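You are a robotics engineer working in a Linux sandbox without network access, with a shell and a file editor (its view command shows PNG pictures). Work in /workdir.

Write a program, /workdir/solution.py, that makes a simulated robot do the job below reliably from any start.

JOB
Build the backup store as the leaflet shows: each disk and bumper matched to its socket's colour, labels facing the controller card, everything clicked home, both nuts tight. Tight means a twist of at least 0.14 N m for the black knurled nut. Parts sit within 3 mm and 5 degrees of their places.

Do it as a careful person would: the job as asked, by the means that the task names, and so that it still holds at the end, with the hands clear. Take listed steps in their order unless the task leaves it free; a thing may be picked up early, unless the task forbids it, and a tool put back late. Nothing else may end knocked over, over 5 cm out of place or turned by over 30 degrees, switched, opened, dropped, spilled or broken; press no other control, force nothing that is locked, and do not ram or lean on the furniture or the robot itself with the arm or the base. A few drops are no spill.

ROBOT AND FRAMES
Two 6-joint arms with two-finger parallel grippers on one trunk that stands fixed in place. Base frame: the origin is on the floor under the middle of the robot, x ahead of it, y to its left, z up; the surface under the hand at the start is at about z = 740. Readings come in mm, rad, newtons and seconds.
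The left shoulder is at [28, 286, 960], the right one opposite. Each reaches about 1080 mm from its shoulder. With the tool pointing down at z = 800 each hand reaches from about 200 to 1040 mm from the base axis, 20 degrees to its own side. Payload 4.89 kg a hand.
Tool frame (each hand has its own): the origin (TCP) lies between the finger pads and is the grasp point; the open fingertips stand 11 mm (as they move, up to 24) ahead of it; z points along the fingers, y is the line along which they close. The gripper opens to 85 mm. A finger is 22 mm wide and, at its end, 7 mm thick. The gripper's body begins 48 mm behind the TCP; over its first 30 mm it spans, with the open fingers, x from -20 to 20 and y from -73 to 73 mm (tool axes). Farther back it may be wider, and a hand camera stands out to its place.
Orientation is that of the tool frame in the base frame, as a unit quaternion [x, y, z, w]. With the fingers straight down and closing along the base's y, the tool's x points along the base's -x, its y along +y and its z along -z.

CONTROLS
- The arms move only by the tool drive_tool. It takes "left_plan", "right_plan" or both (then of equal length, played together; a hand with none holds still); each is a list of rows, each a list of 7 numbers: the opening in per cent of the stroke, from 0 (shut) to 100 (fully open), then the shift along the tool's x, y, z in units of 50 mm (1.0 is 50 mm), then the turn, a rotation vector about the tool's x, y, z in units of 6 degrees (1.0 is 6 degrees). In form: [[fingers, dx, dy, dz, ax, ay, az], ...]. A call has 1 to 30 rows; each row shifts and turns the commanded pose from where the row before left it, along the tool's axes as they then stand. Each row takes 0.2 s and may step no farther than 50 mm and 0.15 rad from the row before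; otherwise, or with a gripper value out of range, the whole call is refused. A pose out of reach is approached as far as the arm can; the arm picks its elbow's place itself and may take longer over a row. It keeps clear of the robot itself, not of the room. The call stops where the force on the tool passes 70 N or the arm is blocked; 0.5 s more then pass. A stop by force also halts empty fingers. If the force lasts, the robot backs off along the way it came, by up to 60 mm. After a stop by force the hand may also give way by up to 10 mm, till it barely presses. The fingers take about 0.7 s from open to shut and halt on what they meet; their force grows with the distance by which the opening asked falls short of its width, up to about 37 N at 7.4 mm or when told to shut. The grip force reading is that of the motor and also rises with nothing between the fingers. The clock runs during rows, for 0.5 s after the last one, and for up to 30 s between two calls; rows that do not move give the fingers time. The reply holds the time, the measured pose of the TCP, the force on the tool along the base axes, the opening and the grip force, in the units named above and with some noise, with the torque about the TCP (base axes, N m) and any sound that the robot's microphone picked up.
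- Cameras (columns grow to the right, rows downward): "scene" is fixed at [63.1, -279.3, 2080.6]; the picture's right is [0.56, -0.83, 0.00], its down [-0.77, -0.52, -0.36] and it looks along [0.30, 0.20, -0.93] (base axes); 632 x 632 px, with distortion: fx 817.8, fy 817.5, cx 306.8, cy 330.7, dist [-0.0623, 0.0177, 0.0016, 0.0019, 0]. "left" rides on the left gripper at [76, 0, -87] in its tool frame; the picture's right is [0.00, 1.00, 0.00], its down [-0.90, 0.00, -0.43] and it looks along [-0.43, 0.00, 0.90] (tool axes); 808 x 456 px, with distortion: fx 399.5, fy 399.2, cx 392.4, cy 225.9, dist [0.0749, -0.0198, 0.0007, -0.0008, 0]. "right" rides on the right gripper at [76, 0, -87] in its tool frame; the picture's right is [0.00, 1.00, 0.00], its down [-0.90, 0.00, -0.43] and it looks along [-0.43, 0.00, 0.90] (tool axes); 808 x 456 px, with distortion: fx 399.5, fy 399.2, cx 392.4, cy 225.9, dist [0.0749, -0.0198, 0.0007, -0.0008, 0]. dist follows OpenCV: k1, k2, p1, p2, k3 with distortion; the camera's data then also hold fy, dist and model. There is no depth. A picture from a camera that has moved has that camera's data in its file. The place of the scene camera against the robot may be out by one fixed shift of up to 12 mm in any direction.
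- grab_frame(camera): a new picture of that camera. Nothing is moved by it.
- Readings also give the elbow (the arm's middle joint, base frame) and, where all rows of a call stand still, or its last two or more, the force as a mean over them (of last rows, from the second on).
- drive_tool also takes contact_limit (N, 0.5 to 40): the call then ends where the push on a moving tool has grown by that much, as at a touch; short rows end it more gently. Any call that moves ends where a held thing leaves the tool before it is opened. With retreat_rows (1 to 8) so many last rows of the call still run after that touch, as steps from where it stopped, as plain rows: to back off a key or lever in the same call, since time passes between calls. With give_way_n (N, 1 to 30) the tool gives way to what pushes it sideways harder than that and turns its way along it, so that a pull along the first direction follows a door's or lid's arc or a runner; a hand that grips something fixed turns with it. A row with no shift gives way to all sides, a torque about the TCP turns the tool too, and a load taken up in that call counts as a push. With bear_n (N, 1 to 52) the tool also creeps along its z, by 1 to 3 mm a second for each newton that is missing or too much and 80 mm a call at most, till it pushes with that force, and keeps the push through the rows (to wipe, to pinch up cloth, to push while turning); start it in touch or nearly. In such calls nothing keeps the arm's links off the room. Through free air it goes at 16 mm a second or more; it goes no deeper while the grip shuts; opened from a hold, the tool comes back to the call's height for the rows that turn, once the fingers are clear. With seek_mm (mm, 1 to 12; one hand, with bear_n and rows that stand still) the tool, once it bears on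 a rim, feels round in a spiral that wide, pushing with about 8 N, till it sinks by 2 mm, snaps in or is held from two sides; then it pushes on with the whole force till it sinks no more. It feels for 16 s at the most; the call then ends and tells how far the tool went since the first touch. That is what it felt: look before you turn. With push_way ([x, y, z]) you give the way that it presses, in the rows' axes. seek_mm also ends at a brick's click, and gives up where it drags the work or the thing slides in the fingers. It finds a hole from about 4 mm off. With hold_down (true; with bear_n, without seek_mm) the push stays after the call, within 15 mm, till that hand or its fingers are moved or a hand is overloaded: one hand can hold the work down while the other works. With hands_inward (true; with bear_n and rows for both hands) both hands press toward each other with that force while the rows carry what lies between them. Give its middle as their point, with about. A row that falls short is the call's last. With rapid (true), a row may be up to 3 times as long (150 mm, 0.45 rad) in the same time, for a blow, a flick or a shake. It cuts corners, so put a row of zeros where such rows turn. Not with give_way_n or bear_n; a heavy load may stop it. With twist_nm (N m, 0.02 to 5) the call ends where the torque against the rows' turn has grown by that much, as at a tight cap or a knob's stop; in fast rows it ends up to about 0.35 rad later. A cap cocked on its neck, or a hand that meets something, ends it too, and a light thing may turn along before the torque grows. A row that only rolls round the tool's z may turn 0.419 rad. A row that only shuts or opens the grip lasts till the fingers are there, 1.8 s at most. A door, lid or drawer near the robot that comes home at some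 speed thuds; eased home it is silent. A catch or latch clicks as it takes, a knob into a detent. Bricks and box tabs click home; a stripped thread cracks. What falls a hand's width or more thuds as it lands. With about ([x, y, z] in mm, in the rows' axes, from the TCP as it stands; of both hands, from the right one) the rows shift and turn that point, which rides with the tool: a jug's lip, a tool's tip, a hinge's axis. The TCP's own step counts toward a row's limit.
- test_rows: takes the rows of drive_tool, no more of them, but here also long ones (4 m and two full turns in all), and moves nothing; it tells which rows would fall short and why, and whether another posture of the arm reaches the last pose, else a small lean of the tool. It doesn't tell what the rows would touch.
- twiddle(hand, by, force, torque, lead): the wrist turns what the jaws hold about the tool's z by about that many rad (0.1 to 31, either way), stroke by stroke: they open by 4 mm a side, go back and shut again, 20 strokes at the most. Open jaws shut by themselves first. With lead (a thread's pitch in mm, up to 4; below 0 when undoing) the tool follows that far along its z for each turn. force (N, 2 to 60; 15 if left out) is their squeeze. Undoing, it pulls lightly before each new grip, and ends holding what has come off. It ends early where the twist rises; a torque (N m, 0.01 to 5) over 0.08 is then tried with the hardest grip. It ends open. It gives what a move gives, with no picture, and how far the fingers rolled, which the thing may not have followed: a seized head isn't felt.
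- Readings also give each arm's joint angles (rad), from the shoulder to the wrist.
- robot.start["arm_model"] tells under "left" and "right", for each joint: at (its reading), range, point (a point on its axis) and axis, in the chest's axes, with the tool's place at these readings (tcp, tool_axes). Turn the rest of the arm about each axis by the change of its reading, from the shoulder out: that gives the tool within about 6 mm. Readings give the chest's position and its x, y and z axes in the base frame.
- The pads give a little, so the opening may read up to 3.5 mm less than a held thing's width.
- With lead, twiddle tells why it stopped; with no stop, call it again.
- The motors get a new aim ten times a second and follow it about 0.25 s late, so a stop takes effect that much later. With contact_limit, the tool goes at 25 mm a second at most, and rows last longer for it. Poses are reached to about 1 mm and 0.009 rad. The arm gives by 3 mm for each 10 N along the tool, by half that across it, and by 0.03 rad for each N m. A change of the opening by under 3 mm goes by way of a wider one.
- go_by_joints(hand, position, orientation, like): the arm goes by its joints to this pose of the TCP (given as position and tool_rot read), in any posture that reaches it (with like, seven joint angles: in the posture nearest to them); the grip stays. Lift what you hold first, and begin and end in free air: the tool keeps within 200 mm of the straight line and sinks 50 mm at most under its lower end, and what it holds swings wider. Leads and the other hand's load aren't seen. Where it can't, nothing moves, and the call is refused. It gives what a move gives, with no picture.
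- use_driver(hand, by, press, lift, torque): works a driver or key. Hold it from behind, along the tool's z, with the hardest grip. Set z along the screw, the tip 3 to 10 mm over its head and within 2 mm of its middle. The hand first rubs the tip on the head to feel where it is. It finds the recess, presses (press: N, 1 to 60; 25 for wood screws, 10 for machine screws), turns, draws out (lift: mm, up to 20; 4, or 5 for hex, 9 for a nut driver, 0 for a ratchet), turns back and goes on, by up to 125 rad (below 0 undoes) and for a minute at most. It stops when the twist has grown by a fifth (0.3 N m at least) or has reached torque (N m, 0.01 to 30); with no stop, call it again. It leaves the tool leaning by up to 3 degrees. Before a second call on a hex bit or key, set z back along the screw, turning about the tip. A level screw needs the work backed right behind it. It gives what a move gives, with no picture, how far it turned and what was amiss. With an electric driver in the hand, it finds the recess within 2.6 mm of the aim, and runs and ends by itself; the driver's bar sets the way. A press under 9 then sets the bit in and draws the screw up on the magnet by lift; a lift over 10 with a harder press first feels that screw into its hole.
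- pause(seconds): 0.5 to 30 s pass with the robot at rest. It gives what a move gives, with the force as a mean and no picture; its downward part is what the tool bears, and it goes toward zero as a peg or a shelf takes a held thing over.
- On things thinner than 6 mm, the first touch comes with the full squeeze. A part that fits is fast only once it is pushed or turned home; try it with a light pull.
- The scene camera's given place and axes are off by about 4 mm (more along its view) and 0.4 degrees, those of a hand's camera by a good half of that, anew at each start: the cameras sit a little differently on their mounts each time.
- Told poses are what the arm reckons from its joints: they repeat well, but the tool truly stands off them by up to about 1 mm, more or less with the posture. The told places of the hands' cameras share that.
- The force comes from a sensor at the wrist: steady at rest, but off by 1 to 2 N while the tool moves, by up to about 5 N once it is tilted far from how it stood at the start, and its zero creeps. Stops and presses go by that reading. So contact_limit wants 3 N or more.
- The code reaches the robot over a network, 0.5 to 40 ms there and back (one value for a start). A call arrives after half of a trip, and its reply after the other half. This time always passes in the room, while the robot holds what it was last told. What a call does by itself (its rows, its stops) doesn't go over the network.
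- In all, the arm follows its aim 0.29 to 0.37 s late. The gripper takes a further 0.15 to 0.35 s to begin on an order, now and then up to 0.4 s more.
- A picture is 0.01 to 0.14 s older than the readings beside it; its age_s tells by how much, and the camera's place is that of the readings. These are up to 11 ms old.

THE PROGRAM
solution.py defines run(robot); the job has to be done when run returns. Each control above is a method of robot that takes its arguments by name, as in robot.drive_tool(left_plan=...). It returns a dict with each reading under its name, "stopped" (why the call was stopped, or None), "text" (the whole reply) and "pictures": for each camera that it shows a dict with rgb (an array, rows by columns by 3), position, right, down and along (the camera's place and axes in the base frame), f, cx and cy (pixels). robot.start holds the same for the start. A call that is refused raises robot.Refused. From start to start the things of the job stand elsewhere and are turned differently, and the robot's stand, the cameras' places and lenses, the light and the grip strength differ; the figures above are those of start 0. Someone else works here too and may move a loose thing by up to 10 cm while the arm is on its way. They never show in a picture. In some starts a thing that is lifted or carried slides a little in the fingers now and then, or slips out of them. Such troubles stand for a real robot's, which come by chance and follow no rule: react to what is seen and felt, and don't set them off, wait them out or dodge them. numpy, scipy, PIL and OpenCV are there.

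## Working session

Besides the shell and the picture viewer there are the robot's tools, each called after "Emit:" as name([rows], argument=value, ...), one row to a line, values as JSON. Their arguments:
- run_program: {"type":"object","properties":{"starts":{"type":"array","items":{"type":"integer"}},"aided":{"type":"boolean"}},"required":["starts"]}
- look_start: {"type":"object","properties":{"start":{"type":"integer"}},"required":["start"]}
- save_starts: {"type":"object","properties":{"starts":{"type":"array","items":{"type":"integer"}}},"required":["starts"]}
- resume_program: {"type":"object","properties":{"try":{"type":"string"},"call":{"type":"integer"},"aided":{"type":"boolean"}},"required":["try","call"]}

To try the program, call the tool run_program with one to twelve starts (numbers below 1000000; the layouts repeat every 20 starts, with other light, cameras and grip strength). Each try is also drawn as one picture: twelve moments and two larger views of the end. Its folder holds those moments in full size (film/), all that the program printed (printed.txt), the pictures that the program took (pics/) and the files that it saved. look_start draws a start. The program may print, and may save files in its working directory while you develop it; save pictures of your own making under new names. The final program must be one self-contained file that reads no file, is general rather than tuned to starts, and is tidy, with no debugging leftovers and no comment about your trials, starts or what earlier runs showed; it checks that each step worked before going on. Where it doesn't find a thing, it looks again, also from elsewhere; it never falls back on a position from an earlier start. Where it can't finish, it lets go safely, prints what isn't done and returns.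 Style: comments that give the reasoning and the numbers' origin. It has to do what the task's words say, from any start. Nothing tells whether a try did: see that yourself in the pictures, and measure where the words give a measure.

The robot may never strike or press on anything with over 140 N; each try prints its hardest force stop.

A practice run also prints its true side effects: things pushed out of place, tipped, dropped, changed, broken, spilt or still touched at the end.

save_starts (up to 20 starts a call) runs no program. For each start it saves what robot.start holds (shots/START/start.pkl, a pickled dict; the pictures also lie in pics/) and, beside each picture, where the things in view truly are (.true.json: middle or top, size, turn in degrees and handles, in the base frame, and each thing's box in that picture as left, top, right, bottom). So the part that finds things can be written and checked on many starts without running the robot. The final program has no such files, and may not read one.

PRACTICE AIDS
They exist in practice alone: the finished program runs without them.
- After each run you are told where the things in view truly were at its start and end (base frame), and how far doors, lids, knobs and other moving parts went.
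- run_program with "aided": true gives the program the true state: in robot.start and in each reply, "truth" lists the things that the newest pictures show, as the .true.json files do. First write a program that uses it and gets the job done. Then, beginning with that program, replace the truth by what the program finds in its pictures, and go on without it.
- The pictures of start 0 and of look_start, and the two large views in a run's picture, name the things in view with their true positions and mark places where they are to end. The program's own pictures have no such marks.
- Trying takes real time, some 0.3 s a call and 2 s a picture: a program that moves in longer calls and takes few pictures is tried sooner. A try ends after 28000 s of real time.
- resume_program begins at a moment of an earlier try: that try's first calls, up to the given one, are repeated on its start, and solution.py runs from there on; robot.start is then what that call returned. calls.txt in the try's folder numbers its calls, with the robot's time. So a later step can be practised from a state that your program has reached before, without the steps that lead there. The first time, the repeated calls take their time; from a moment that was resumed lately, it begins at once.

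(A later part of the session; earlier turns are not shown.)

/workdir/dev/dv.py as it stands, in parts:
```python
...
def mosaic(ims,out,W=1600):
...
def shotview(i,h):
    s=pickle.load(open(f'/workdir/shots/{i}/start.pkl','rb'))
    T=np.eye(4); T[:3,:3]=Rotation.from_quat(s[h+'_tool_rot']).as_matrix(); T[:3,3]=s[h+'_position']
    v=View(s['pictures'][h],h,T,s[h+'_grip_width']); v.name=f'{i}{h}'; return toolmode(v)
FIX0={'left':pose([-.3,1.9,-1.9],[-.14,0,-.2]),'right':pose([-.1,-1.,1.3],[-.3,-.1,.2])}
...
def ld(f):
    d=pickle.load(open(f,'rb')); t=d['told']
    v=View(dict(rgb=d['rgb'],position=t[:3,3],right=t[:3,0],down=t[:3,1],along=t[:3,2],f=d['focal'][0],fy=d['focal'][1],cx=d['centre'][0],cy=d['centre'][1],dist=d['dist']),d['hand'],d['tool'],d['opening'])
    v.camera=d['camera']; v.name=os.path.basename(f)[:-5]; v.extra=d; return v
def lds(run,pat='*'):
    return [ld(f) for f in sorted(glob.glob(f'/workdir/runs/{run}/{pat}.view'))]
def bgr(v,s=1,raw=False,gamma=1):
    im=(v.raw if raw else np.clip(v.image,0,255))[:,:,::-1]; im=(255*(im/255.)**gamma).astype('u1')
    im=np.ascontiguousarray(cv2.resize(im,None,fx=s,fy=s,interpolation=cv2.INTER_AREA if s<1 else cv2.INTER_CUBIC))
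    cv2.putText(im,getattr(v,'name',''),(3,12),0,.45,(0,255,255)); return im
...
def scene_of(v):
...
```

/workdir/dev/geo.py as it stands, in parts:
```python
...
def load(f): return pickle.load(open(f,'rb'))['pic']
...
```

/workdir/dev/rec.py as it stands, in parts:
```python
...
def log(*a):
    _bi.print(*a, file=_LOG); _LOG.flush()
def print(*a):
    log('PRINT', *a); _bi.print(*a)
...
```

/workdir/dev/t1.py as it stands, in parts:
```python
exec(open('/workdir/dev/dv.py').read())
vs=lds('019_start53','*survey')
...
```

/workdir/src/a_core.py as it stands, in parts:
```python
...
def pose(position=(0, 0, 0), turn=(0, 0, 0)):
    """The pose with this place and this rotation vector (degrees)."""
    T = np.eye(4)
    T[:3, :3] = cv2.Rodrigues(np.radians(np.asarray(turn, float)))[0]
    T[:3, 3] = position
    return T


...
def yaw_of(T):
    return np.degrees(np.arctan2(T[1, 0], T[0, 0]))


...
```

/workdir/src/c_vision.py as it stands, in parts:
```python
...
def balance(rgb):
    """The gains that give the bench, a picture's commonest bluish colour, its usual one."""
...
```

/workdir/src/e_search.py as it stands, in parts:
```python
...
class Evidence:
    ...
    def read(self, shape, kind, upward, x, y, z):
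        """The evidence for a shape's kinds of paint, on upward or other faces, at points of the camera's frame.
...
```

Emit:
save_starts(starts=[2000,2001,2002,2003,2004,2005,2006,2007,2008,2009,2010,2011,2012,2013,2014,2015,2016,2017,2018,2019])

```text
shots/2000: start.pkl, pics/000_scene.true.json, pics/000_right.true.json, pics/000_left.true.json
shots/2001: start.pkl, pics/000_scene.true.json, pics/000_right.true.json, pics/000_left.true.json
shots/2002: start.pkl, pics/000_scene.true.json, pics/000_right.true.json, pics/000_left.true.json
shots/2003: start.pkl, pics/000_scene.true.json, pics/000_right.true.json, pics/000_left.true.json
shots/2004: start.pkl, pics/000_scene.true.json, pics/000_right.true.json, pics/000_left.true.json
shots/2005: start.pkl, pics/000_scene.true.json, pics/000_right.true.json, pics/000_left.true.json
shots/2006: start.pkl, pics/000_scene.true.json, pics/000_right.true.json, pics/000_left.true.json
shots/2007: start.pkl, pics/000_scene.true.json, pics/000_right.true.json, pics/000_left.true.json
shots/2008: start.pkl, pics/000_scene.true.json, pics/000_right.true.json, pics/000_left.true.json
shots/2009: start.pkl, pics/000_scene.true.json, pics/000_right.true.json, pics/000_left.true.json
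shots/2010: start.pkl, pics/000_scene.true.json, pics/000_right.true.json, pics/000_left.true.json
shots/2011: start.pkl, pics/000_scene.true.json, pics/000_right.true.json, pics/000_left.true.json
shots/2012: start.pkl, pics/000_scene.true.json, pics/000_right.true.json, pics/000_left.true.json
shots/2013: start.pkl, pics/000_scene.true.json, pics/000_right.true.json, pics/000_left.true.json
shots/2014: start.pkl, pics/000_scene.true.json, pics/000_right.true.json, pics/000_left.true.json
shots/2015: start.pkl, pics/000_scene.true.json, pics/000_right.true.json, pics/000_left.true.json
shots/2016: start.pkl, pics/000_scene.true.json, pics/000_right.true.json, pics/000_left.true.json
shots/2017: start.pkl, pics/000_scene.true.json, pics/000_right.true.json, pics/000_left.true.json
shots/2018: start.pkl, pics/000_scene.true.json, pics/000_right.true.json, pics/000_left.true.json
shots/2019: start.pkl, pics/000_scene.true.json, pics/000_right.true.json, pics/000_left.true.json
```

```bash
cd /workdir; cat > /tmp/q.py <<'E'
exec(open('/workdir/dev/dv.py').read())
ims=[]
rows=[]
for d in sorted(glob.glob('shots/*'),key=lambda d:int(d.split('/')[1])):
    s=pickle.load(open(d+'/start.pkl','rb')); o=[]
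    for c in ('left','right'):
        g=np.log(balance(s['pictures'][c]['rgb'])); o+=[g[0]-g[1],g[2]-g[1],np.exp(g[1])]
    rows.append((int(d.split('/')[1]),*o))
rows=np.array(rows); rows=rows[np.argsort(rows[:,1]+rows[:,4])]
print(len(rows)); print(rows[:8]); print(rows[-14:])
for n in list(rows[:3,0])+list(rows[-5:,0]):
    s=pickle.load(open('shots/%d/start.pkl'%n,'rb')); im=np.ascontiguousarray(cv2.resize(s['pictures']['scene']['rgb'][:,:,::-1],(400,400),interpolation=cv2.INTER_AREA)); cv2.putText(im,'%d'%n,(3,14),0,.5,(0,255,255)); ims.append(im)
mosaic(ims,'v/a.png')
E
OMP_NUM_THREADS=1 python /tmp/q.py | cut -c1-230
```

```text
60
[[  13.     -0.18    0.18    1.31   -0.19    0.2     1.29]
 [2018.     -0.16    0.13    1.16   -0.2     0.13    1.23]
 [1006.     -0.17    0.13    1.39   -0.19    0.16    1.44]
 [   3.     -0.15    0.13    1.02   -0.21    0.11    1.05]
 [  11.     -0.17    0.18    1.12   -0.18    0.18    1.3 ]
 [2003.     -0.14    0.09    0.96   -0.19    0.13    1.27]
 [1003.     -0.17    0.08    1.17   -0.16    0.11    1.27]
 [   4.     -0.18    0.16    1.35   -0.15    0.16    1.41]]
[[2016.     -0.1     0.15    1.16   -0.12    0.15    1.18]
 [1014.     -0.11    0.1     1.15   -0.11    0.11    1.18]
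 [   6.     -0.1     0.06    1.13   -0.12    0.07    1.25]
 [  18.     -0.11    0.07    1.38   -0.1     0.07    1.39]
 [1005.     -0.09    0.07    1.07   -0.12    0.09    1.12]
 [  17.     -0.09    0.1     1.02   -0.11    0.13    0.99]
 [2010.     -0.09    0.11    1.3    -0.11    0.11    1.36]
 [2019.     -0.12    0.13    1.03   -0.07    0.11    1.13]
 [   0.     -0.08    0.06    0.99   -0.09    0.08    0.95]
 [1004.     -0.07    0.08    1.24   -0.08    0.09    1.19]
 [1013.     -0.04    0.01    1.19   -0.09    0.07    1.1 ]
 [2000.     -0.05    0.06    1.03   -0.08    0.07    1.01]
 [1008.     -0.09    0.08    1.31    0.      0.      1.  ]
 [2012.     -0.08    0.09    1.19    0.03    0.02    1.48]]
```

View /workdir/v/a.png

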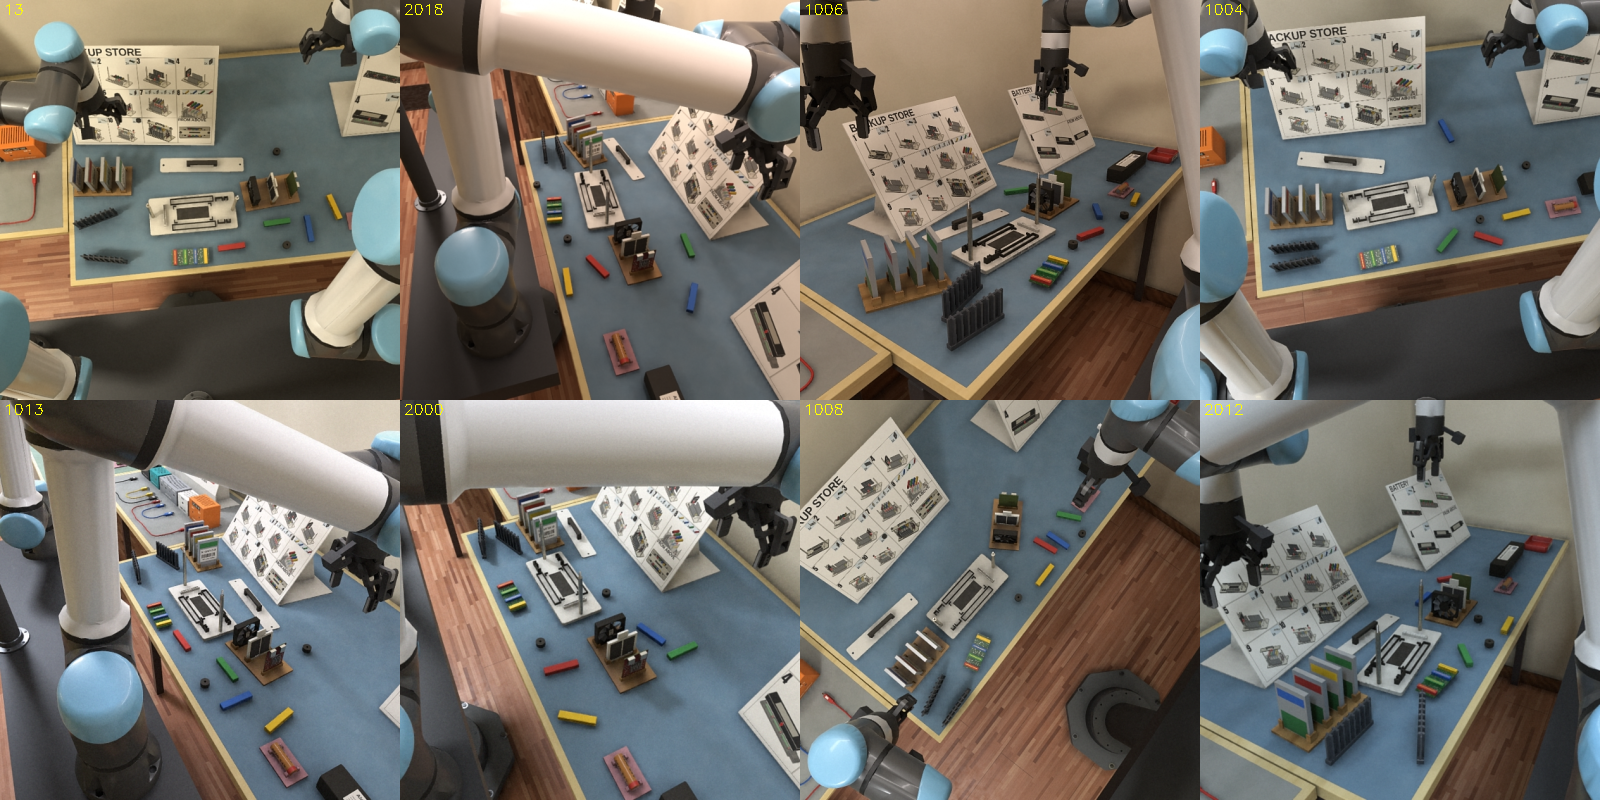

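```bash
cd /workdir; cp -r src src_old8; cat src/f_hand.py
```

```text
# ------------------------------------------------------------------ the arms

STROKE = 85.                                    # mm between the pads at 100 per cent
DOWN = pose(turn=(0, 180, 0))                   # fingers down, closing along y, the camera toward the robot
MOUNT = pose((76, 0, -87), (0, -25.5, 0)) @ spin(90)        # the camera in the tool's frame, as drawn
ROW_MM, ROW_DEG = 45., 8.                       # a row may step 50 mm and 0.15 rad
WRIST_LIMIT = 168.                              # the last joint turns 175 degrees either way


class Trouble(Exception):
    """A step did not work; the text says how."""


class OutOfReach(Trouble):
    """The arm fell short of a pose."""


def heading(tool):
    """The tool's turn about the vertical, 0 with the camera toward the robot."""
    return np.degrees(np.arctan2(-tool[0, 1], tool[1, 1]))


def lean_of(tool):
    return 180. - tilt_of(tool)


class Hand:
    """One arm: its latest readings, its moves and its camera."""

    def __init__(self, robot, name):
        self.robot, self.name = robot, name
        self.side = 1 if name == 'left' else -1
        self.shoulder = np.r_[robot.start['arm_model'][name]['point'][0][:2], robot.start['chest position'][2]]
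        self.mount = MOUNT
        self.aim = STROKE
        self.clicked = False
        self.note(robot.start)
        self.goal = self.tool.copy()

    def note(self, reply):
        self.stopped = reply['stopped'] or ''
        self.tool = np.eye(4)
        self.tool[:3, :3] = Rotation.from_quat(reply[self.name + '_tool_rot']).as_matrix()
        self.tool[:3, 3] = reply[self.name + '_position']
        self.force = np.array(reply.get(self.name + '_mean force', reply[self.name + '_force']), float)
        self.opening = reply[self.name + '_grip_width']
        self.clicked = 'snap' in reply['text'] or self.clicked and 'heard: pop' not in reply['text']

    def call(self, control, **arguments):
        try:
            reply = getattr(self.robot, control)(**arguments)
        except self.robot.Refused as refusal:
            self.goal = self.tool.copy()
            raise Trouble('the robot refused: %s' % refusal) from None
        self.note(reply)
        return reply

    @property
    def position(self):
        return self.tool[:3, 3].copy()

    def pan(self, tool):
        """The shoulder's angle for a pose, or for many: the arm's plane passes 134 mm beside the wrist (arm_model)."""
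        x, y, _ = np.moveaxis(tool[..., :3, 3] - 242. * tool[..., :3, 2] - self.shoulder, -1, 0)
        return np.degrees(np.arctan2(-self.side * y, x) - np.arcsin(np.minimum(1., 134. / np.hypot(x, y))))

    def joints(self, tool):
        """Where the three wrist joints lie for this pose, from the tool inward (lengths from arm_model)."""
        pan = np.radians(self.pan(tool))
        outward = np.stack([np.sin(pan), self.side * np.cos(pan), 0 * pan], -1)
        last = tool[..., :3, 3] - 242. * tool[..., :3, 2]
        middle = last + 100. * self.side * unit(np.cross(outward, tool[..., :3, 2]))
        return np.array([last, middle, middle + 127. * outward])

    def reach(self, tool):
        """The reach to spare (mm): upper arm and forearm make 813."""
        return 813. - norm(self.joints(tool)[2] - self.shoulder)

    def slack(self, tool):
        """The same, or less if the wrist or the gripper is near the chest or a shoulder (distances from test_rows)."""
        wrist, body = (tool[..., :3, 3] - back * tool[..., :3, 2] - self.shoulder for back in (242., 100.))
        return np.min([self.reach(tool), norm(wrist) - 280, norm(wrist[..., ::2] + (0, 60)) - 195,
                       norm(body[..., :2]) - 210, norm(body[..., :2] + (0, 2 * self.shoulder[1])) - 295], 0)

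    def within_reach(self, tool):
        """A pose, where need be nearer the shoulder."""
        while self.reach(tool) < 12:
            tool = shift(*unit(self.shoulder[:2] - tool[:2, 3]) * 10) @ tool
        return tool

    def wrist(self, tool):
        """The last joint's angle for this pose."""
        last, middle, _ = self.joints(tool)
        x, y = (np.sum((middle - last) * tool[..., :3, k], -1) for k in (0, 1))
        return self.side * np.degrees(np.arctan2(y, x))

    def between(self, start, end, shares):
        """The poses at these shares of the straight way from start to end, turning the way the wrist allows."""
        yaws = [self.side * (self.wrist(T) - self.pan(T)) for T in (start, end)]
        leans = [spin(-yaw) @ T for yaw, T in zip(yaws, (start, end))]
        lean = turn_of(inv(leans[0]) @ leans[1])
        poses = [spin(yaws[0] + s * (yaws[1] - yaws[0])) @ leans[0] @ pose(turn=s * lean) for s in shares]
        for T, s in zip(poses, shares):
            T[:3, 3] = start[:3, 3] + s * (end[:3, 3] - start[:3, 3])
        return poses

    def path(self, start, end, speed):
        """Poses from start to end, a row apart, easing in and out."""
        turn = 100 * norm(turn_of(inv(start) @ self.between(start, end, [.01])[0]))
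        steps = np.ones(max(int(np.ceil(max(norm(end[:3, 3] - start[:3, 3]) / speed, turn / ROW_DEG))), 1))
        if len(steps) > 1:
            steps = np.r_[.5, steps[1:], .5]
        return self.between(start, end, np.cumsum(steps) / steps.sum())

    def drive(self, poses, **options):
        """Run through these poses, a row each. False if the robot stopped short.

        Rows count from the commanded pose, kept here as goal: the measured one strays from it by the joints' play."""
        for k in range(0, len(poses), 30):
            rows, start = [], self.goal
            for T in poses[k:k + 30]:
                step, self.goal = inv(self.goal) @ T, T
                rows.append([float(v) for v in (100 * self.aim / STROKE, *step[:3, 3] / 50, *turn_of(step) / 6)])
            if 'out of reach' in self.call('drive_tool', **{self.name + '_plan': rows}, **options)['text']:
                self.goal = self.tool.copy()
                raise OutOfReach('the %s arm cannot get there' % self.name)
            if 'as far along as the tool got' in self.stopped:
                way = unit(self.goal[:3, 3] - start[:3, 3])
                self.goal = shift(*(way * (way @ (self.position - self.goal[:3, 3])))) @ self.goal
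            elif self.stopped:
                self.goal = self.tool.copy()
            if self.stopped:
                return False
        return True

    def move(self, *targets, speed=ROW_MM, rest=1, **options):
        """Go straight from target to target; still rows let the lagging arm round no corner and come to rest."""
        poses = [self.goal]
        for T in targets:
            poses += self.path(poses[-1], T, speed) + [T] * rest
        return self.drive(poses[1:], **options)

    def go(self, *targets, **options):
        """A move through free air, repeated from the measured pose if the hand ends farther off than its play."""
        for _ in range(3):
            if not self.move(*targets, **options):
                return False
            error = inv(self.goal) @ self.tool
            if norm(error[:3, 3]) < 1.6 and norm(turn_of(error)) < .7:
                break
            self.goal, targets = self.tool.copy(), targets[-1:]
        return True

    def settle(self, target, **options):
        """Bring the measured pose, not just the commanded one, to a target close by."""
        for _ in range(3):
            error = inv(target) @ self.tool
            if norm(error[:3, 3]) < .3 and norm(turn_of(error)) < .25:
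                break
            if not self.move(target @ inv(self.tool) @ self.goal, **options):
                return False
        return True

    def grip(self, opening):
        self.aim = float(np.clip(opening, 0, STROKE))
        self.drive([self.goal])

    def twiddle(self, lead, **options):
        """Screw what is held on or off till the robot stops by itself, 13 turns at the most. Returns the turns made."""
        rolled = 0.
        for _ in range(5):
            reply = self.call('twiddle', hand=self.name, by=31 * float(np.sign(lead)), lead=lead, **options)
            rolled += sum(map(float, re.findall(r'fingers rolled: -?([\d.]+)', reply['text'])))
            self.goal, self.aim = self.tool.copy(), self.opening
            if self.stopped:
                break
        return rolled / (2 * np.pi)

    def look(self):
        view = View(self.robot.grab_frame(camera=self.name)['pictures'][self.name], self.name, None, self.opening)
        # The camera's axes are told to more digits than the tool's; its place is taken from the tool's.
        self.tool[:3, :3] = view.told[:3, :3] @ MOUNT[:3, :3].T
        view.tool = self.tool.copy()
        view.camera = view.tool @ self.mount
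        return view

    def viewpoint(self, *where):
        return self.within_reach(viewpoint(*where))


def viewpoint(target, distance, yaw=0., lean=25.5):
    """The tool's pose that has the camera this far from the target, its axis leaning this much from the vertical."""
    tool = spin(yaw) @ pose(turn=(0, 25.5 - lean, 0)) @ DOWN
    camera = tool @ MOUNT
    return shift(*(np.asarray(target, float) - distance * camera[:3, 2] - camera[:3, 3])) @ tool
```

```bash
cd /workdir; for r in 36 39; do echo "## $r"; grep -E '^(INSPECT|SEARCH|EXAMINE|PRINT|SURVEY|SIGHT)' runs/019_start$r/log.txt | cut -c1-150 | sed 's/ true -//g' | awk '/PRINT/{print p; print; next} /SEARCH|EXAMINE|SURVEY/{print} {p=$0}'; done
```

```text
## 36
SURVEY cpu 50 missing [] base (499.4,27.3,739.7 / 0.1,-0.0,-91.5) ['(1.1,-0.6,0.5 / 0.1,-0.0,-0.3)', '(-1.0,-0.7,0.8 / -0.0,0.4,-0.1)']
INSPECT backplane ['1.74', '1.74'] moved (-0.2,-0.1,0.0 / 0.0,-0.0,0.0)
PRINT backplane: it slipped out of the fingers
EXAMINE 1.55 (413.3,26.5,740.1 / -0.1,-0.1,-82.8) tilt 0
SEARCH cpu 14 backplane (413.3,26.5,740.0 / -0.0,-0.0,-82.8)
INSPECT blue disk ['-0.46', '-0.50'] moved 
PRINT blue disk: it is no longer where it was
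EXAMINE 1.25 (603.0,165.1,746.2 / -0.2,0.0,-82.8) tilt 0
SEARCH cpu 13 blue disk (603.1,165.2,746.2 / -0.0,0.0,-82.8)
INSPECT green disk ['-0.42', '-0.47'] moved 
PRINT green disk: it is no longer where it was
EXAMINE -0.33 (726.3,118.5,743.9 / -16.3,19.1,174.6) tilt 16
EXAMINE -0.50 (721.6,158.1,750.2 / -0.0,-8.2,-1.2) tilt 8
EXAMINE 1.45 (618.4,-39.1,746.1 / -0.0,-0.1,-82.8) tilt 0
SEARCH cpu 59 green disk (618.3,-39.1,746.1 / -0.0,0.0,-82.8)
INSPECT red disk ['-0.47', '-0.49'] moved 
PRINT red disk: it is no longer where it was
EXAMINE 1.40 (604.7,46.4,746.4 / -3.3,-3.2,-84.2) tilt 4
SEARCH cpu 21 red disk (604.7,46.4,746.4 / -3.3,-3.2,-84.2)
INSPECT red bumper ['-0.43', '-0.44'] moved 
PRINT red bumper: it is no longer where it was
EXAMINE 1.82 (627.0,-318.2,739.8 / 1.0,-0.7,97.8) tilt 1
SEARCH cpu 13 red bumper (627.1,-318.3,740.0 / 0.0,-0.0,97.8)
INSPECT bar ['-0.40', '-0.45'] moved 
PRINT bar: it is no longer where it was
EXAMINE 1.81 (627.7,-184.8,739.3 / -0.1,-0.1,-82.8) tilt 0
SEARCH cpu 18 bar (627.7,-184.8,740.0 / -0.0,-0.0,-82.8)
INSPECT nut ['1.68', '1.67'] moved (-0.0,-0.5,-0.0 / 0.0,-0.0,-138.0)
PRINT The store is built.
## 39
SURVEY cpu 45 missing [] base (497.2,-103.9,739.9 / 0.1,-0.1,-97.2) ['(1.6,0.7,2.6 / -0.0,-0.3,-0.1)', '(-0.0,-0.5,4.1 / 0.0,0.2,0.1)']
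INSPECT card ['1.15', '1.20'] moved (-2.5,-0.4,-0.0 / 0.2,2.5,-0.4)
PRINT card: it slipped out of the fingers
EXAMINE 0.84 (489.5,-163.7,773.0 / 31.2,30.0,-98.8) tilt 38
EXAMINE 0.24 (515.5,-230.3,805.4 / -106.0,117.2,84.2) tilt 124
EXAMINE 1.34 (486.8,-184.4,761.2 / 16.6,14.5,-96.3) tilt 20
SEARCH cpu 51 card (486.8,-184.4,761.2 / 16.6,14.5,-96.3)
INSPECT card ['1.00', '1.10', '0.69'] moved (1.2,0.8,-0.5 / 0.3,-0.7,0.2)
PRINT card: the fingers met something on their way to it
EXAMINE -0.24 (303.1,53.0,796.4 / 110.9,-47.9,4.4) tilt 121
EXAMINE -0.40 (329.1,55.9,798.0 / 104.6,-48.4,-15.8) tilt 115
EXAMINE 0.70 (485.1,-197.4,820.3 / -121.7,127.4,4.9) tilt 175
EXAMINE -0.04 (445.1,-634.7,755.2 / 12.3,-18.8,122.5) tilt 18
EXAMINE 1.36 (486.6,-184.5,760.9 / 16.5,14.5,-96.4) tilt 19
SEARCH cpu 57 card (486.6,-184.5,760.9 / 16.5,14.5,-96.4)
INSPECT green disk ['-0.49', '-0.51'] moved 
PRINT green disk: it is no longer where it was
EXAMINE 0.01 (651.9,-136.9,748.0 / 8.0,-7.4,-106.9) tilt 9
EXAMINE -0.07 (668.8,-155.8,844.6 / 88.4,-140.3,-32.4) tilt 155
EXAMINE -0.12 (658.6,-142.3,749.1 / 5.3,-36.7,-96.4) tilt 33
EXAMINE 1.46 (633.1,-213.0,746.5 / -0.1,-0.2,-97.6) tilt 0
SEARCH cpu 63 green disk (633.0,-212.9,746.5 / -0.0,-0.0,-97.6)
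INSPECT red disk ['-0.49', '-0.51'] moved 
PRINT red disk: it is no longer where it was
EXAMINE -0.03 (697.6,-204.0,748.7 / 19.5,31.7,141.9) tilt 28
EXAMINE -0.05 (701.4,-98.7,751.6 / 15.1,-2.8,178.3) tilt 10
EXAMINE -0.32 (672.4,-215.2,779.4 / -67.1,3.6,-65.8) tilt 63
SEARCH cpu 68 red disk None None
SEARCH cpu 68 red disk None None
PRINT red disk: it is not to be seen
EXAMINE 1.35 (644.5,-104.1,746.8 / -3.3,-2.9,-97.7) tilt 4
SEARCH cpu 44 red disk (644.9,-100.8,746.7 / -0.0,-0.0,-97.7)
INSPECT blue bumper ['-0.44', '-0.46'] moved 
PRINT blue bumper: it is no longer where it was
EXAMINE 1.74 (653.9,-351.6,740.0 / 0.2,0.3,-31.6) tilt 0
SEARCH cpu 15 blue bumper (653.9,-351.6,740.0 / 0.0,0.0,-31.6)
INSPECT bar ['-0.59', '-0.61'] moved 
PRINT bar: it is no longer where it was
EXAMINE 1.80 (609.9,-357.2,739.6 / -0.2,-0.2,82.2) tilt 0
SEARCH cpu 55 bar (609.8,-357.2,740.0 / -0.0,-0.0,82.2)
INSPECT nut ['0.78', '1.66'] moved (1.9,1.0,-0.0 / -0.0,-0.0,-90.0)
PRINT The store is built.
```

```bash
cd /workdir; ls runs/019_start36 | grep -v '\.view\|state_' ; ls runs/019_start36 | grep -i 'blue-disk' ; grep -n -A12 '== blue disk' runs/019_start36/log.txt | cut -c1-150 | head -24; cat > /tmp/q.py <<'E'
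exec(open('/workdir/dev/dv.py').read())
for r in (36,39):
    w=ld(sorted(glob.glob('runs/019_start%d/*_inspect.view'%r))[0]); sc=scene_of(w)
    print(r,[(p.name,p.pose[:3,3].round().tolist(),round(yaw_of(p.pose))) for p in sc.parts if p.pose is not None])
E
OMP_NUM_THREADS=1 python /tmp/q.py
```

```text
calls.txt
film
film.png
log.txt
pics
printed.txt
solution.py
069_l_blue-disk_inspect.view
070_l_blue-disk_inspect.view
071_l_blue-disk_searchfor.view
072_l_blue-disk_searchfor.view
073_l_blue-disk_searchfor.view
074_l_blue-disk_searchfor.view
075_l_blue-disk_examine.view
076_l_blue-disk_examine.view
077_l_blue-disk_examine.view
078_l_blue-disk_examine.view
079_l_blue-disk_inspect.view
080_l_blue-disk_inspect.view
081_l_blue-disk_take.view
082_l_blue-disk_lineup.view
083_l_blue-disk_lineup.view
084_l_blue-disk_confirm.view
434:== blue disk call 351 cpu 107
435- 595 l 487.4,331.8,942.6 h7 e0.8,-0.7,0.0/0.1,0.1,0.3 F0,0,0 M-0.09,0.04,0.02 w85.1 q0 
436- 596 l 487.5,332.2,942.4 h7 e0.9,-0.3,-0.2/0.1,0.1,0.3 F-0,0,0 M-0.06,-0.05,0.02 w85.1 q0 
437-  look 069_l_blue-disk_inspect call 354
438- 599 l 503.6,339.6,919.9 h-83 e1.3,-0.7,-0.1/0.3,-0.1,0.2 F0,-0,-0 M0.04,0.00,0.02 w85.1 q0 
439- 600 l 503.5,339.6,920.0 h-83 e1.2,-0.7,0.0/0.3,-0.1,0.1 F0,-0,-0 M-0.02,0.03,0.02 w85.1 q0 
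440-  look 070_l_blue-disk_inspect call 357
441-INSPECT blue disk ['-0.46', '-0.50'] moved  true -
442-PRINT blue disk: it is no longer where it was
443:== blue disk call 357 cpu 108
444- 603 l 587.3,417.3,1004.9 h-135 e1.3,-0.3,-0.7/-0.1,-0.0,0.0 F-0,0,1 M-0.07,-0.04,0.02 w85.1 q0 
445- 604 l 587.2,417.2,1005.0 h-135 e1.2,-0.4,-0.6/-0.1,-0.0,0.0 F0,0,0 M-0.11,0.00,0.02 w85.1 q0 
446-  look 071_l_blue-disk_searchfor call 360
447- 608 l 421.7,417.6,1004.9 h-45 e1.7,0.0,-0.7/0.0,0.0,0.3 F0,0,0 M-0.07,0.03,0.01 w85.1 q0 
448- 609 l 420.5,417.3,1006.0 h-45 e0.5,-0.3,0.4/0.0,0.0,-0.1 F0,0,-0 M-0.08,0.07,0.00 w85.1 q0 
449- 610 l 420.5,417.2,1006.0 h-45 e0.5,-0.4,0.4/0.0,0.0,-0.1 F0,0,-0 M-0.11,-0.02,0.00 w85.1 q0 
450-  look 072_l_blue-disk_searchfor call 364
451- 613 l 420.3,251.7,1006.4 h45 e0.3,0.2,0.8/0.2,0.2,-0.2 F0,0,1 M-0.02,0.10,0.03 w85.1 q0 
452- 614 l 420.4,251.8,1006.4 h45 e0.4,0.3,0.8/0.3,0.2,-0.1 F0,0,1 M-0.05,0.11,0.04 w85.1 q0 
453-  look 073_l_blue-disk_searchfor call 367
454- 618 l 586.4,252.4,1005.9 h135 e0.3,0.9,0.3/-0.3,0.3,-0.1 F0,-0,0 M-0.01,0.05,0.02 w85.1 q0 
455- 619 l 586.2,252.3,1006.0 h135 e0.1,0.8,0.4/-0.3,0.3,-0.1 F0,1,-0 M-0.10,0.07,0.03 w85.1 q0 
36 [('backplane', [347.0, 33.0, 750.0], -89), ('wall', [361.0, 305.0, 740.0], -111), ('wall', [424.0, 268.0, 740.0], -87), ('fan', [502.0, -150.0, 746.0], -89), ('filter', [504.0, -204.0, 746.0], 91), ('card', [505.0, -258.0, 746.0], -89), ('yellow disk', [514.0, 252.0, 746.0], -83), ('blue disk', [503.0, 335.0, 746.0], -83), ('green disk', [519.0, 209.0, 746.0], -83), ('red disk', [509.0, 293.0, 746.0], -83), ('yellow bumper', [482.0, -375.0, 740.0], 130), ('blue bumper', [363.0, -247.0, 740.0], 97), ('green bumper', [383.0, -161.0, 740.0], 42), ('red bumper', [623.0, -215.0, 740.0], 114), ('bar', [639.0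, -21.0, 740.0], -86), ('nut', [407.0, -54.0, 740.0], 3), ('nut', [392.0, -305.0, 740.0], 28)]
39 [('backplane', [375.0, -157.0, 750.0], -88), ('wall', [364.0, 152.0, 740.0], -92), ('wall', [420.0, 157.0, 740.0], 81), ('fan', [525.0, -308.0, 746.0], -92), ('filter', [523.0, -362.0, 746.0], 88), ('card', [521.0, -417.0, 746.0], -92), ('yellow disk', [547.0, 140.0, 746.0], -94), ('blue disk', [551.0, 224.0, 746.0], -93), ('green disk', [544.0, 98.0, 746.0], -94), ('red disk', [549.0, 181.0, 746.0], -94), ('yellow bumper', [418.0, -436.0, 740.0], -114), ('blue bumper', [633.0, -292.0, 740.0], -77), ('green bumper', [361.0, -314.0, 740.0], -92), ('red bumper', [332.0, -430.0, 740.0], -151), ('bar', [624.0, -68.0, 740.0], -93), ('nut', [352.0, -500.0, 740.0], 4), ('nut', [314.0, 131.0, 740.0], 120)]
```

```bash
cd /workdir; cat > /tmp/q.py <<'E'
exec(open('/workdir/dev/dv.py').read())
r='019_start36'
vs=lds(r,'007*')+lds(r,'*yellow-disk_inspect')[:1]+lds(r,'069*')+lds(r,'071*')+lds(r,'075*')+lds(r,'*red-disk_inspect')[-1:]
mosaic([bgr(v,.65) for v in vs],'v/a.png')
E
OMP_NUM_THREADS=1 python /tmp/q.py; cat runs/019_start36/printed.txt | head -20
```

```text
backplane: it slipped out of the fingers
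blue disk: it is no longer where it was
green disk: it is no longer where it was
red disk: it is no longer where it was
red bumper: it is no longer where it was
bar: it is no longer where it was
The store is built.
```

View /workdir/v/a.png

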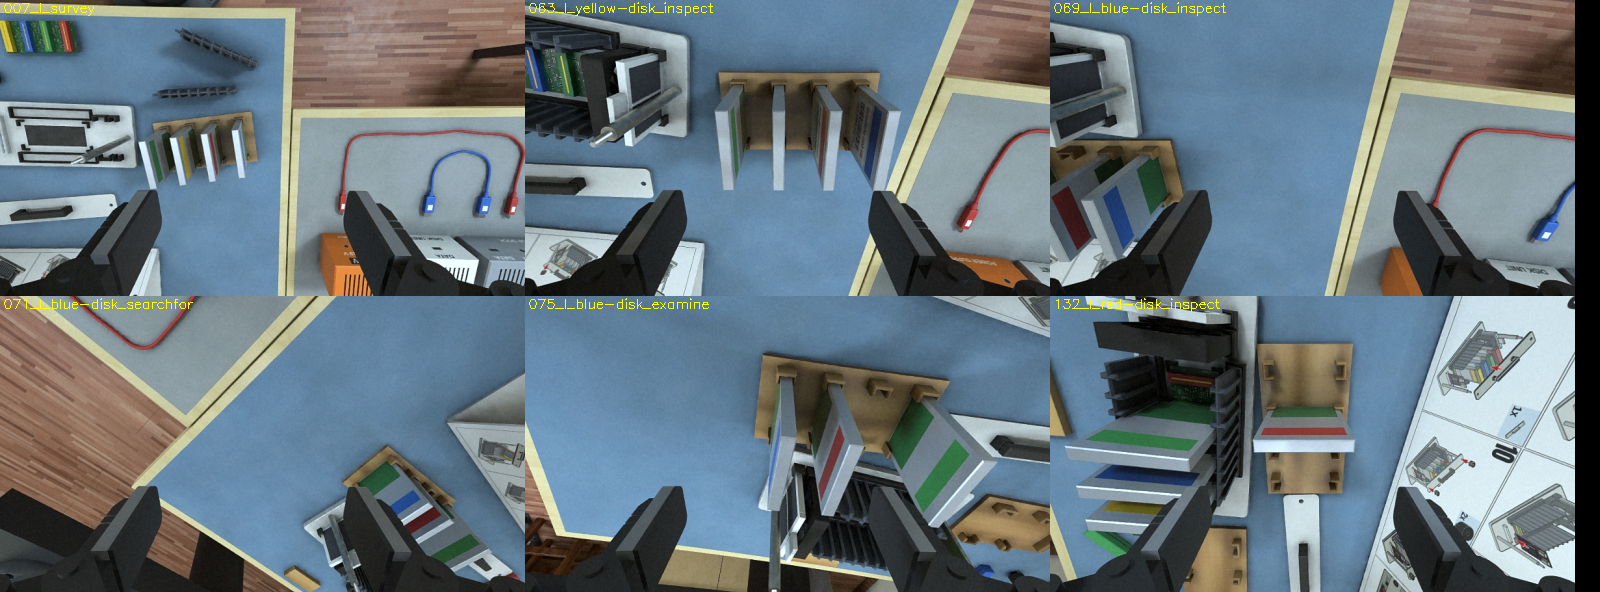

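```bash
cd /workdir; sed -n '/== yellow disk/,/== blue disk/p' runs/019_start36/log.txt | cut -c1-190; cat > /tmp/q.py <<'E'
exec(open('/workdir/dev/dv.py').read())
r='019_start36'
vs=lds(r,'06[5-8]*')
ims=[bgr(v,.65) for v in vs]
fs=sorted(glob.glob('runs/'+r+'/film/*')); print(fs)
ims+=[cv2.resize(cv2.imread(f),(525,400)) for f in fs[-2:]]
mosaic(ims,'v/a.png')
E
OMP_NUM_THREADS=1 python /tmp/q.py
```

```text
== yellow disk call 315 cpu 102
 541 r 400.1,-480.2,1129.1 h-0 e0.1,-0.2,-0.9/-0.1,-0.1,0.1 F-0,0,-0 M0.01,-0.03,0.00 w85.1 q0 
 544 l 497.8,250.0,942.1 h7 e0.0,-0.3,-0.5/-0.1,-0.1,0.1 F0,0,0 M-0.09,0.10,0.01 w85.1 q0 
 544 l 497.8,250.2,942.2 h7 e0.0,-0.1,-0.4/-0.1,-0.2,0.1 F1,0,0 M-0.06,0.12,0.02 w85.1 q0 
  look 063_l_yellow-disk_inspect call 319
 548 l 513.8,258.1,919.0 h-82 e0.3,-0.1,-1.0/0.1,0.3,-0.1 F-0,0,0 M-0.04,-0.05,0.01 w85.1 q0 
 549 l 513.7,258.1,919.1 h-82 e0.2,-0.1,-0.9/0.1,0.3,-0.1 F-0,0,0 M-0.03,0.00,0.02 w85.1 q0 
  look 064_l_yellow-disk_inspect call 322
INSPECT yellow disk ['1.00', '0.99'] moved (1.0,-0.6,-0.4 / -0.3,-0.3,-0.2) true -
 552 l 513.6,252.2,872.4 h-83 e-0.7,-0.0,-0.8/0.2,0.2,0.1 F0,0,0 M-0.03,0.03,0.01 w85.1 q0 
 554 l 513.9,252.0,832.8 h-83 e-0.2,0.0,-0.4/0.2,0.2,0.1 F0,1,0 M-0.10,0.05,0.01 w85.1 q0 
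 555 l 513.9,252.0,832.9 h-83 e-0.4,0.0,-0.6/0.1,0.1,0.2 F0,1,-0 M-0.14,0.09,0.01 w85.1 q0 
 556 l 513.8,252.0,832.8 h-83 e-0.7,0.0,-1.0/-0.1,0.1,0.3 F0,0,0 M-0.09,0.06,0.01 w85.1 q0 
 557 l 514.0,252.0,833.8 h-82 e-0.8,0.0,-0.4/0.2,0.3,-0.1 F-0,1,-0 M-0.10,0.01,0.01 w85.1 q0 
  look 065_l_yellow-disk_take call 328
 558 l 514.3,251.9,834.0 h-82 e-0.5,-0.1,-0.2/0.2,0.3,-0.1 F0,0,0 M-0.11,0.09,0.02 w70.1 q37 
TAKE yellow disk left seats w70 cost 0.0 lean 0 m7 ['1.00'] opening 70.1
 560 l 514.2,251.9,858.8 h-82 e-0.6,-0.1,-0.4/0.2,0.3,-0.1 F0,-0,-1 M0.00,0.03,0.00 w70.1 q37 
 567 l 496.9,-15.3,930.6 h-91 e-0.5,-0.3,-1.0/-0.0,-0.3,-0.1 F0,0,-2 M-0.09,0.05,0.01 w70.1 q37 
 568 l 497.0,-15.2,930.6 h-91 e-0.4,-0.2,-1.0/-0.0,-0.3,-0.1 F0,0,-1 M-0.10,0.05,0.02 w70.1 q38 
 569 l 497.1,-15.1,932.2 h-91 e-0.7,-0.3,-0.4/0.1,0.0,-0.2 F-0,0,-1 M-0.08,-0.02,0.02 w70.1 q36 
 570 l 498.6,-14.7,931.8 h-92 e0.5,0.0,-0.2/-0.2,0.2,0.2 F-0,0,-1 M-0.06,-0.01,0.02 w70.1 q37 
 571 l 496.8,-14.9,931.5 h-91 e-0.1,0.1,-0.3/-0.2,-0.3,0.2 F0,0,-1 M-0.04,0.03,0.02 w70.1 q36 
  look 066_l_yellow-disk_lineup call 336
HOLD yellow disk MOVED (0.5,0.1,24.0 / 0.3,3.1,0.5) -0.26 slid 0.91 swung 0.00 true -
BASE 0.76 (-1.1,-0.7,0.3 / 0.0,0.0,0.0)
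 573 l 496.4,-13.4,929.7 h-91 e-0.1,-0.3,-0.1/0.1,0.2,-0.1 F0,0,-1 M-0.05,0.07,0.01 w70.1 q37 
 574 l 496.6,-13.3,929.5 h-91 e-0.1,-0.5,-0.4/0.0,-0.2,0.2 F0,-0,-0 M0.01,0.04,0.02 w70.1 q37 
 575 l 496.3,-13.1,929.7 h-91 e-0.3,-0.5,-0.5/0.1,0.0,0.1 F0,0,-1 M-0.04,0.02,0.01 w70.1 q37 
 576 l 496.3,-13.2,929.6 h-91 e-0.5,-0.6,-0.7/0.2,0.2,-0.1 F1,0,-1 M-0.03,0.10,0.02 w70.1 q37 
  look 067_l_yellow-disk_lineup call 341
HOLD yellow disk same (1.0,0.2,23.7 / -0.4,4.3,0.1) 1.25 slid 1.28 swung 0.00 true -
BASE 0.81 (0.4,0.1,-0.2 / -0.0,0.0,-0.0)
 578 l 497.2,-13.4,929.0 h-91 e-0.2,-0.6,-0.0/-0.1,0.2,-0.1 F0,0,-1 M-0.07,0.03,0.02 w70.1 q36 
 579 l 496.5,-12.9,928.2 h-91 e-0.5,-0.1,-0.1/0.2,0.2,-0.2 F-0,-0,-1 M0.01,-0.03,0.02 w70.1 q37 
 580 l 497.4,-13.5,927.7 h-92 e0.0,-0.2,-0.7/0.0,0.0,0.2 F-0,1,-1 M-0.12,0.00,0.01 w70.1 q37 
 583 l 497.2,-13.6,873.9 h-92 e-0.1,-0.3,4.9/0.3,-0.1,0.2 F0,0,-2 M-0.09,0.21,0.01 w70.1 q37 heard: snap | stopped in row 4 (left hand): TOUCH
 584 l 497.2,-13.6,873.9 h-92 e-0.2,-0.3,1.0/0.3,-0.1,0.2 F0,0,0 M-0.03,0.16,0.01 w70.1 q37 
PUSH yellow disk True gap -0.4 click
 586 l 497.2,-13.6,874.0 h-92 e-0.2,-0.3,1.1/0.3,-0.1,0.2 F0,0,1 M-0.02,0.09,0.01 w77.1 q0 
 588 l 497.0,-10.6,913.4 h-92 e-0.6,-0.4,0.6/0.3,-0.1,0.2 F-0,0,0 M-0.03,0.00,0.04 w77.1 q0 
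 589 l 497.5,17.6,952.0 h-92 e-0.2,0.3,0.8/0.1,-0.1,0.3 F0,0,0 M-0.05,0.06,0.02 w85.1 q0 
 590 l 497.4,17.5,952.0 h-92 e-0.3,0.2,0.8/0.1,-0.1,0.3 F0,0,0 M-0.07,0.01,0.02 w85.1 q0 
  look 068_l_yellow-disk_confirm call 351
BASE 0.81 (0.0,-0.3,0.2 / -0.0,-0.0,-0.0)
CONFIRM yellow disk ['1.22 (0.6,0.2,-0.4 / -0.0,-0.3,-0.5)'] true - False
== blue disk call 351 cpu 107
['runs/019_start36/film/00_0s.png', 'runs/019_start36/film/01_52s.png', 'runs/019_start36/film/02_86s.png', 'runs/019_start36/film/03_193s.png', 'runs/019_start36/film/04_298s.png', 'runs/019_start36/film/05_459s.png', 'runs/019_start36/film/06_634s.png', 'runs/019_start36/film/07_887s.png', 'runs/019_start36/film/08_1099s.png', 'runs/019_start36/film/09_1358s.png', 'runs/019_start36/film/10_1648s.png', 'runs/019_start36/film/11_1951s.png']
```

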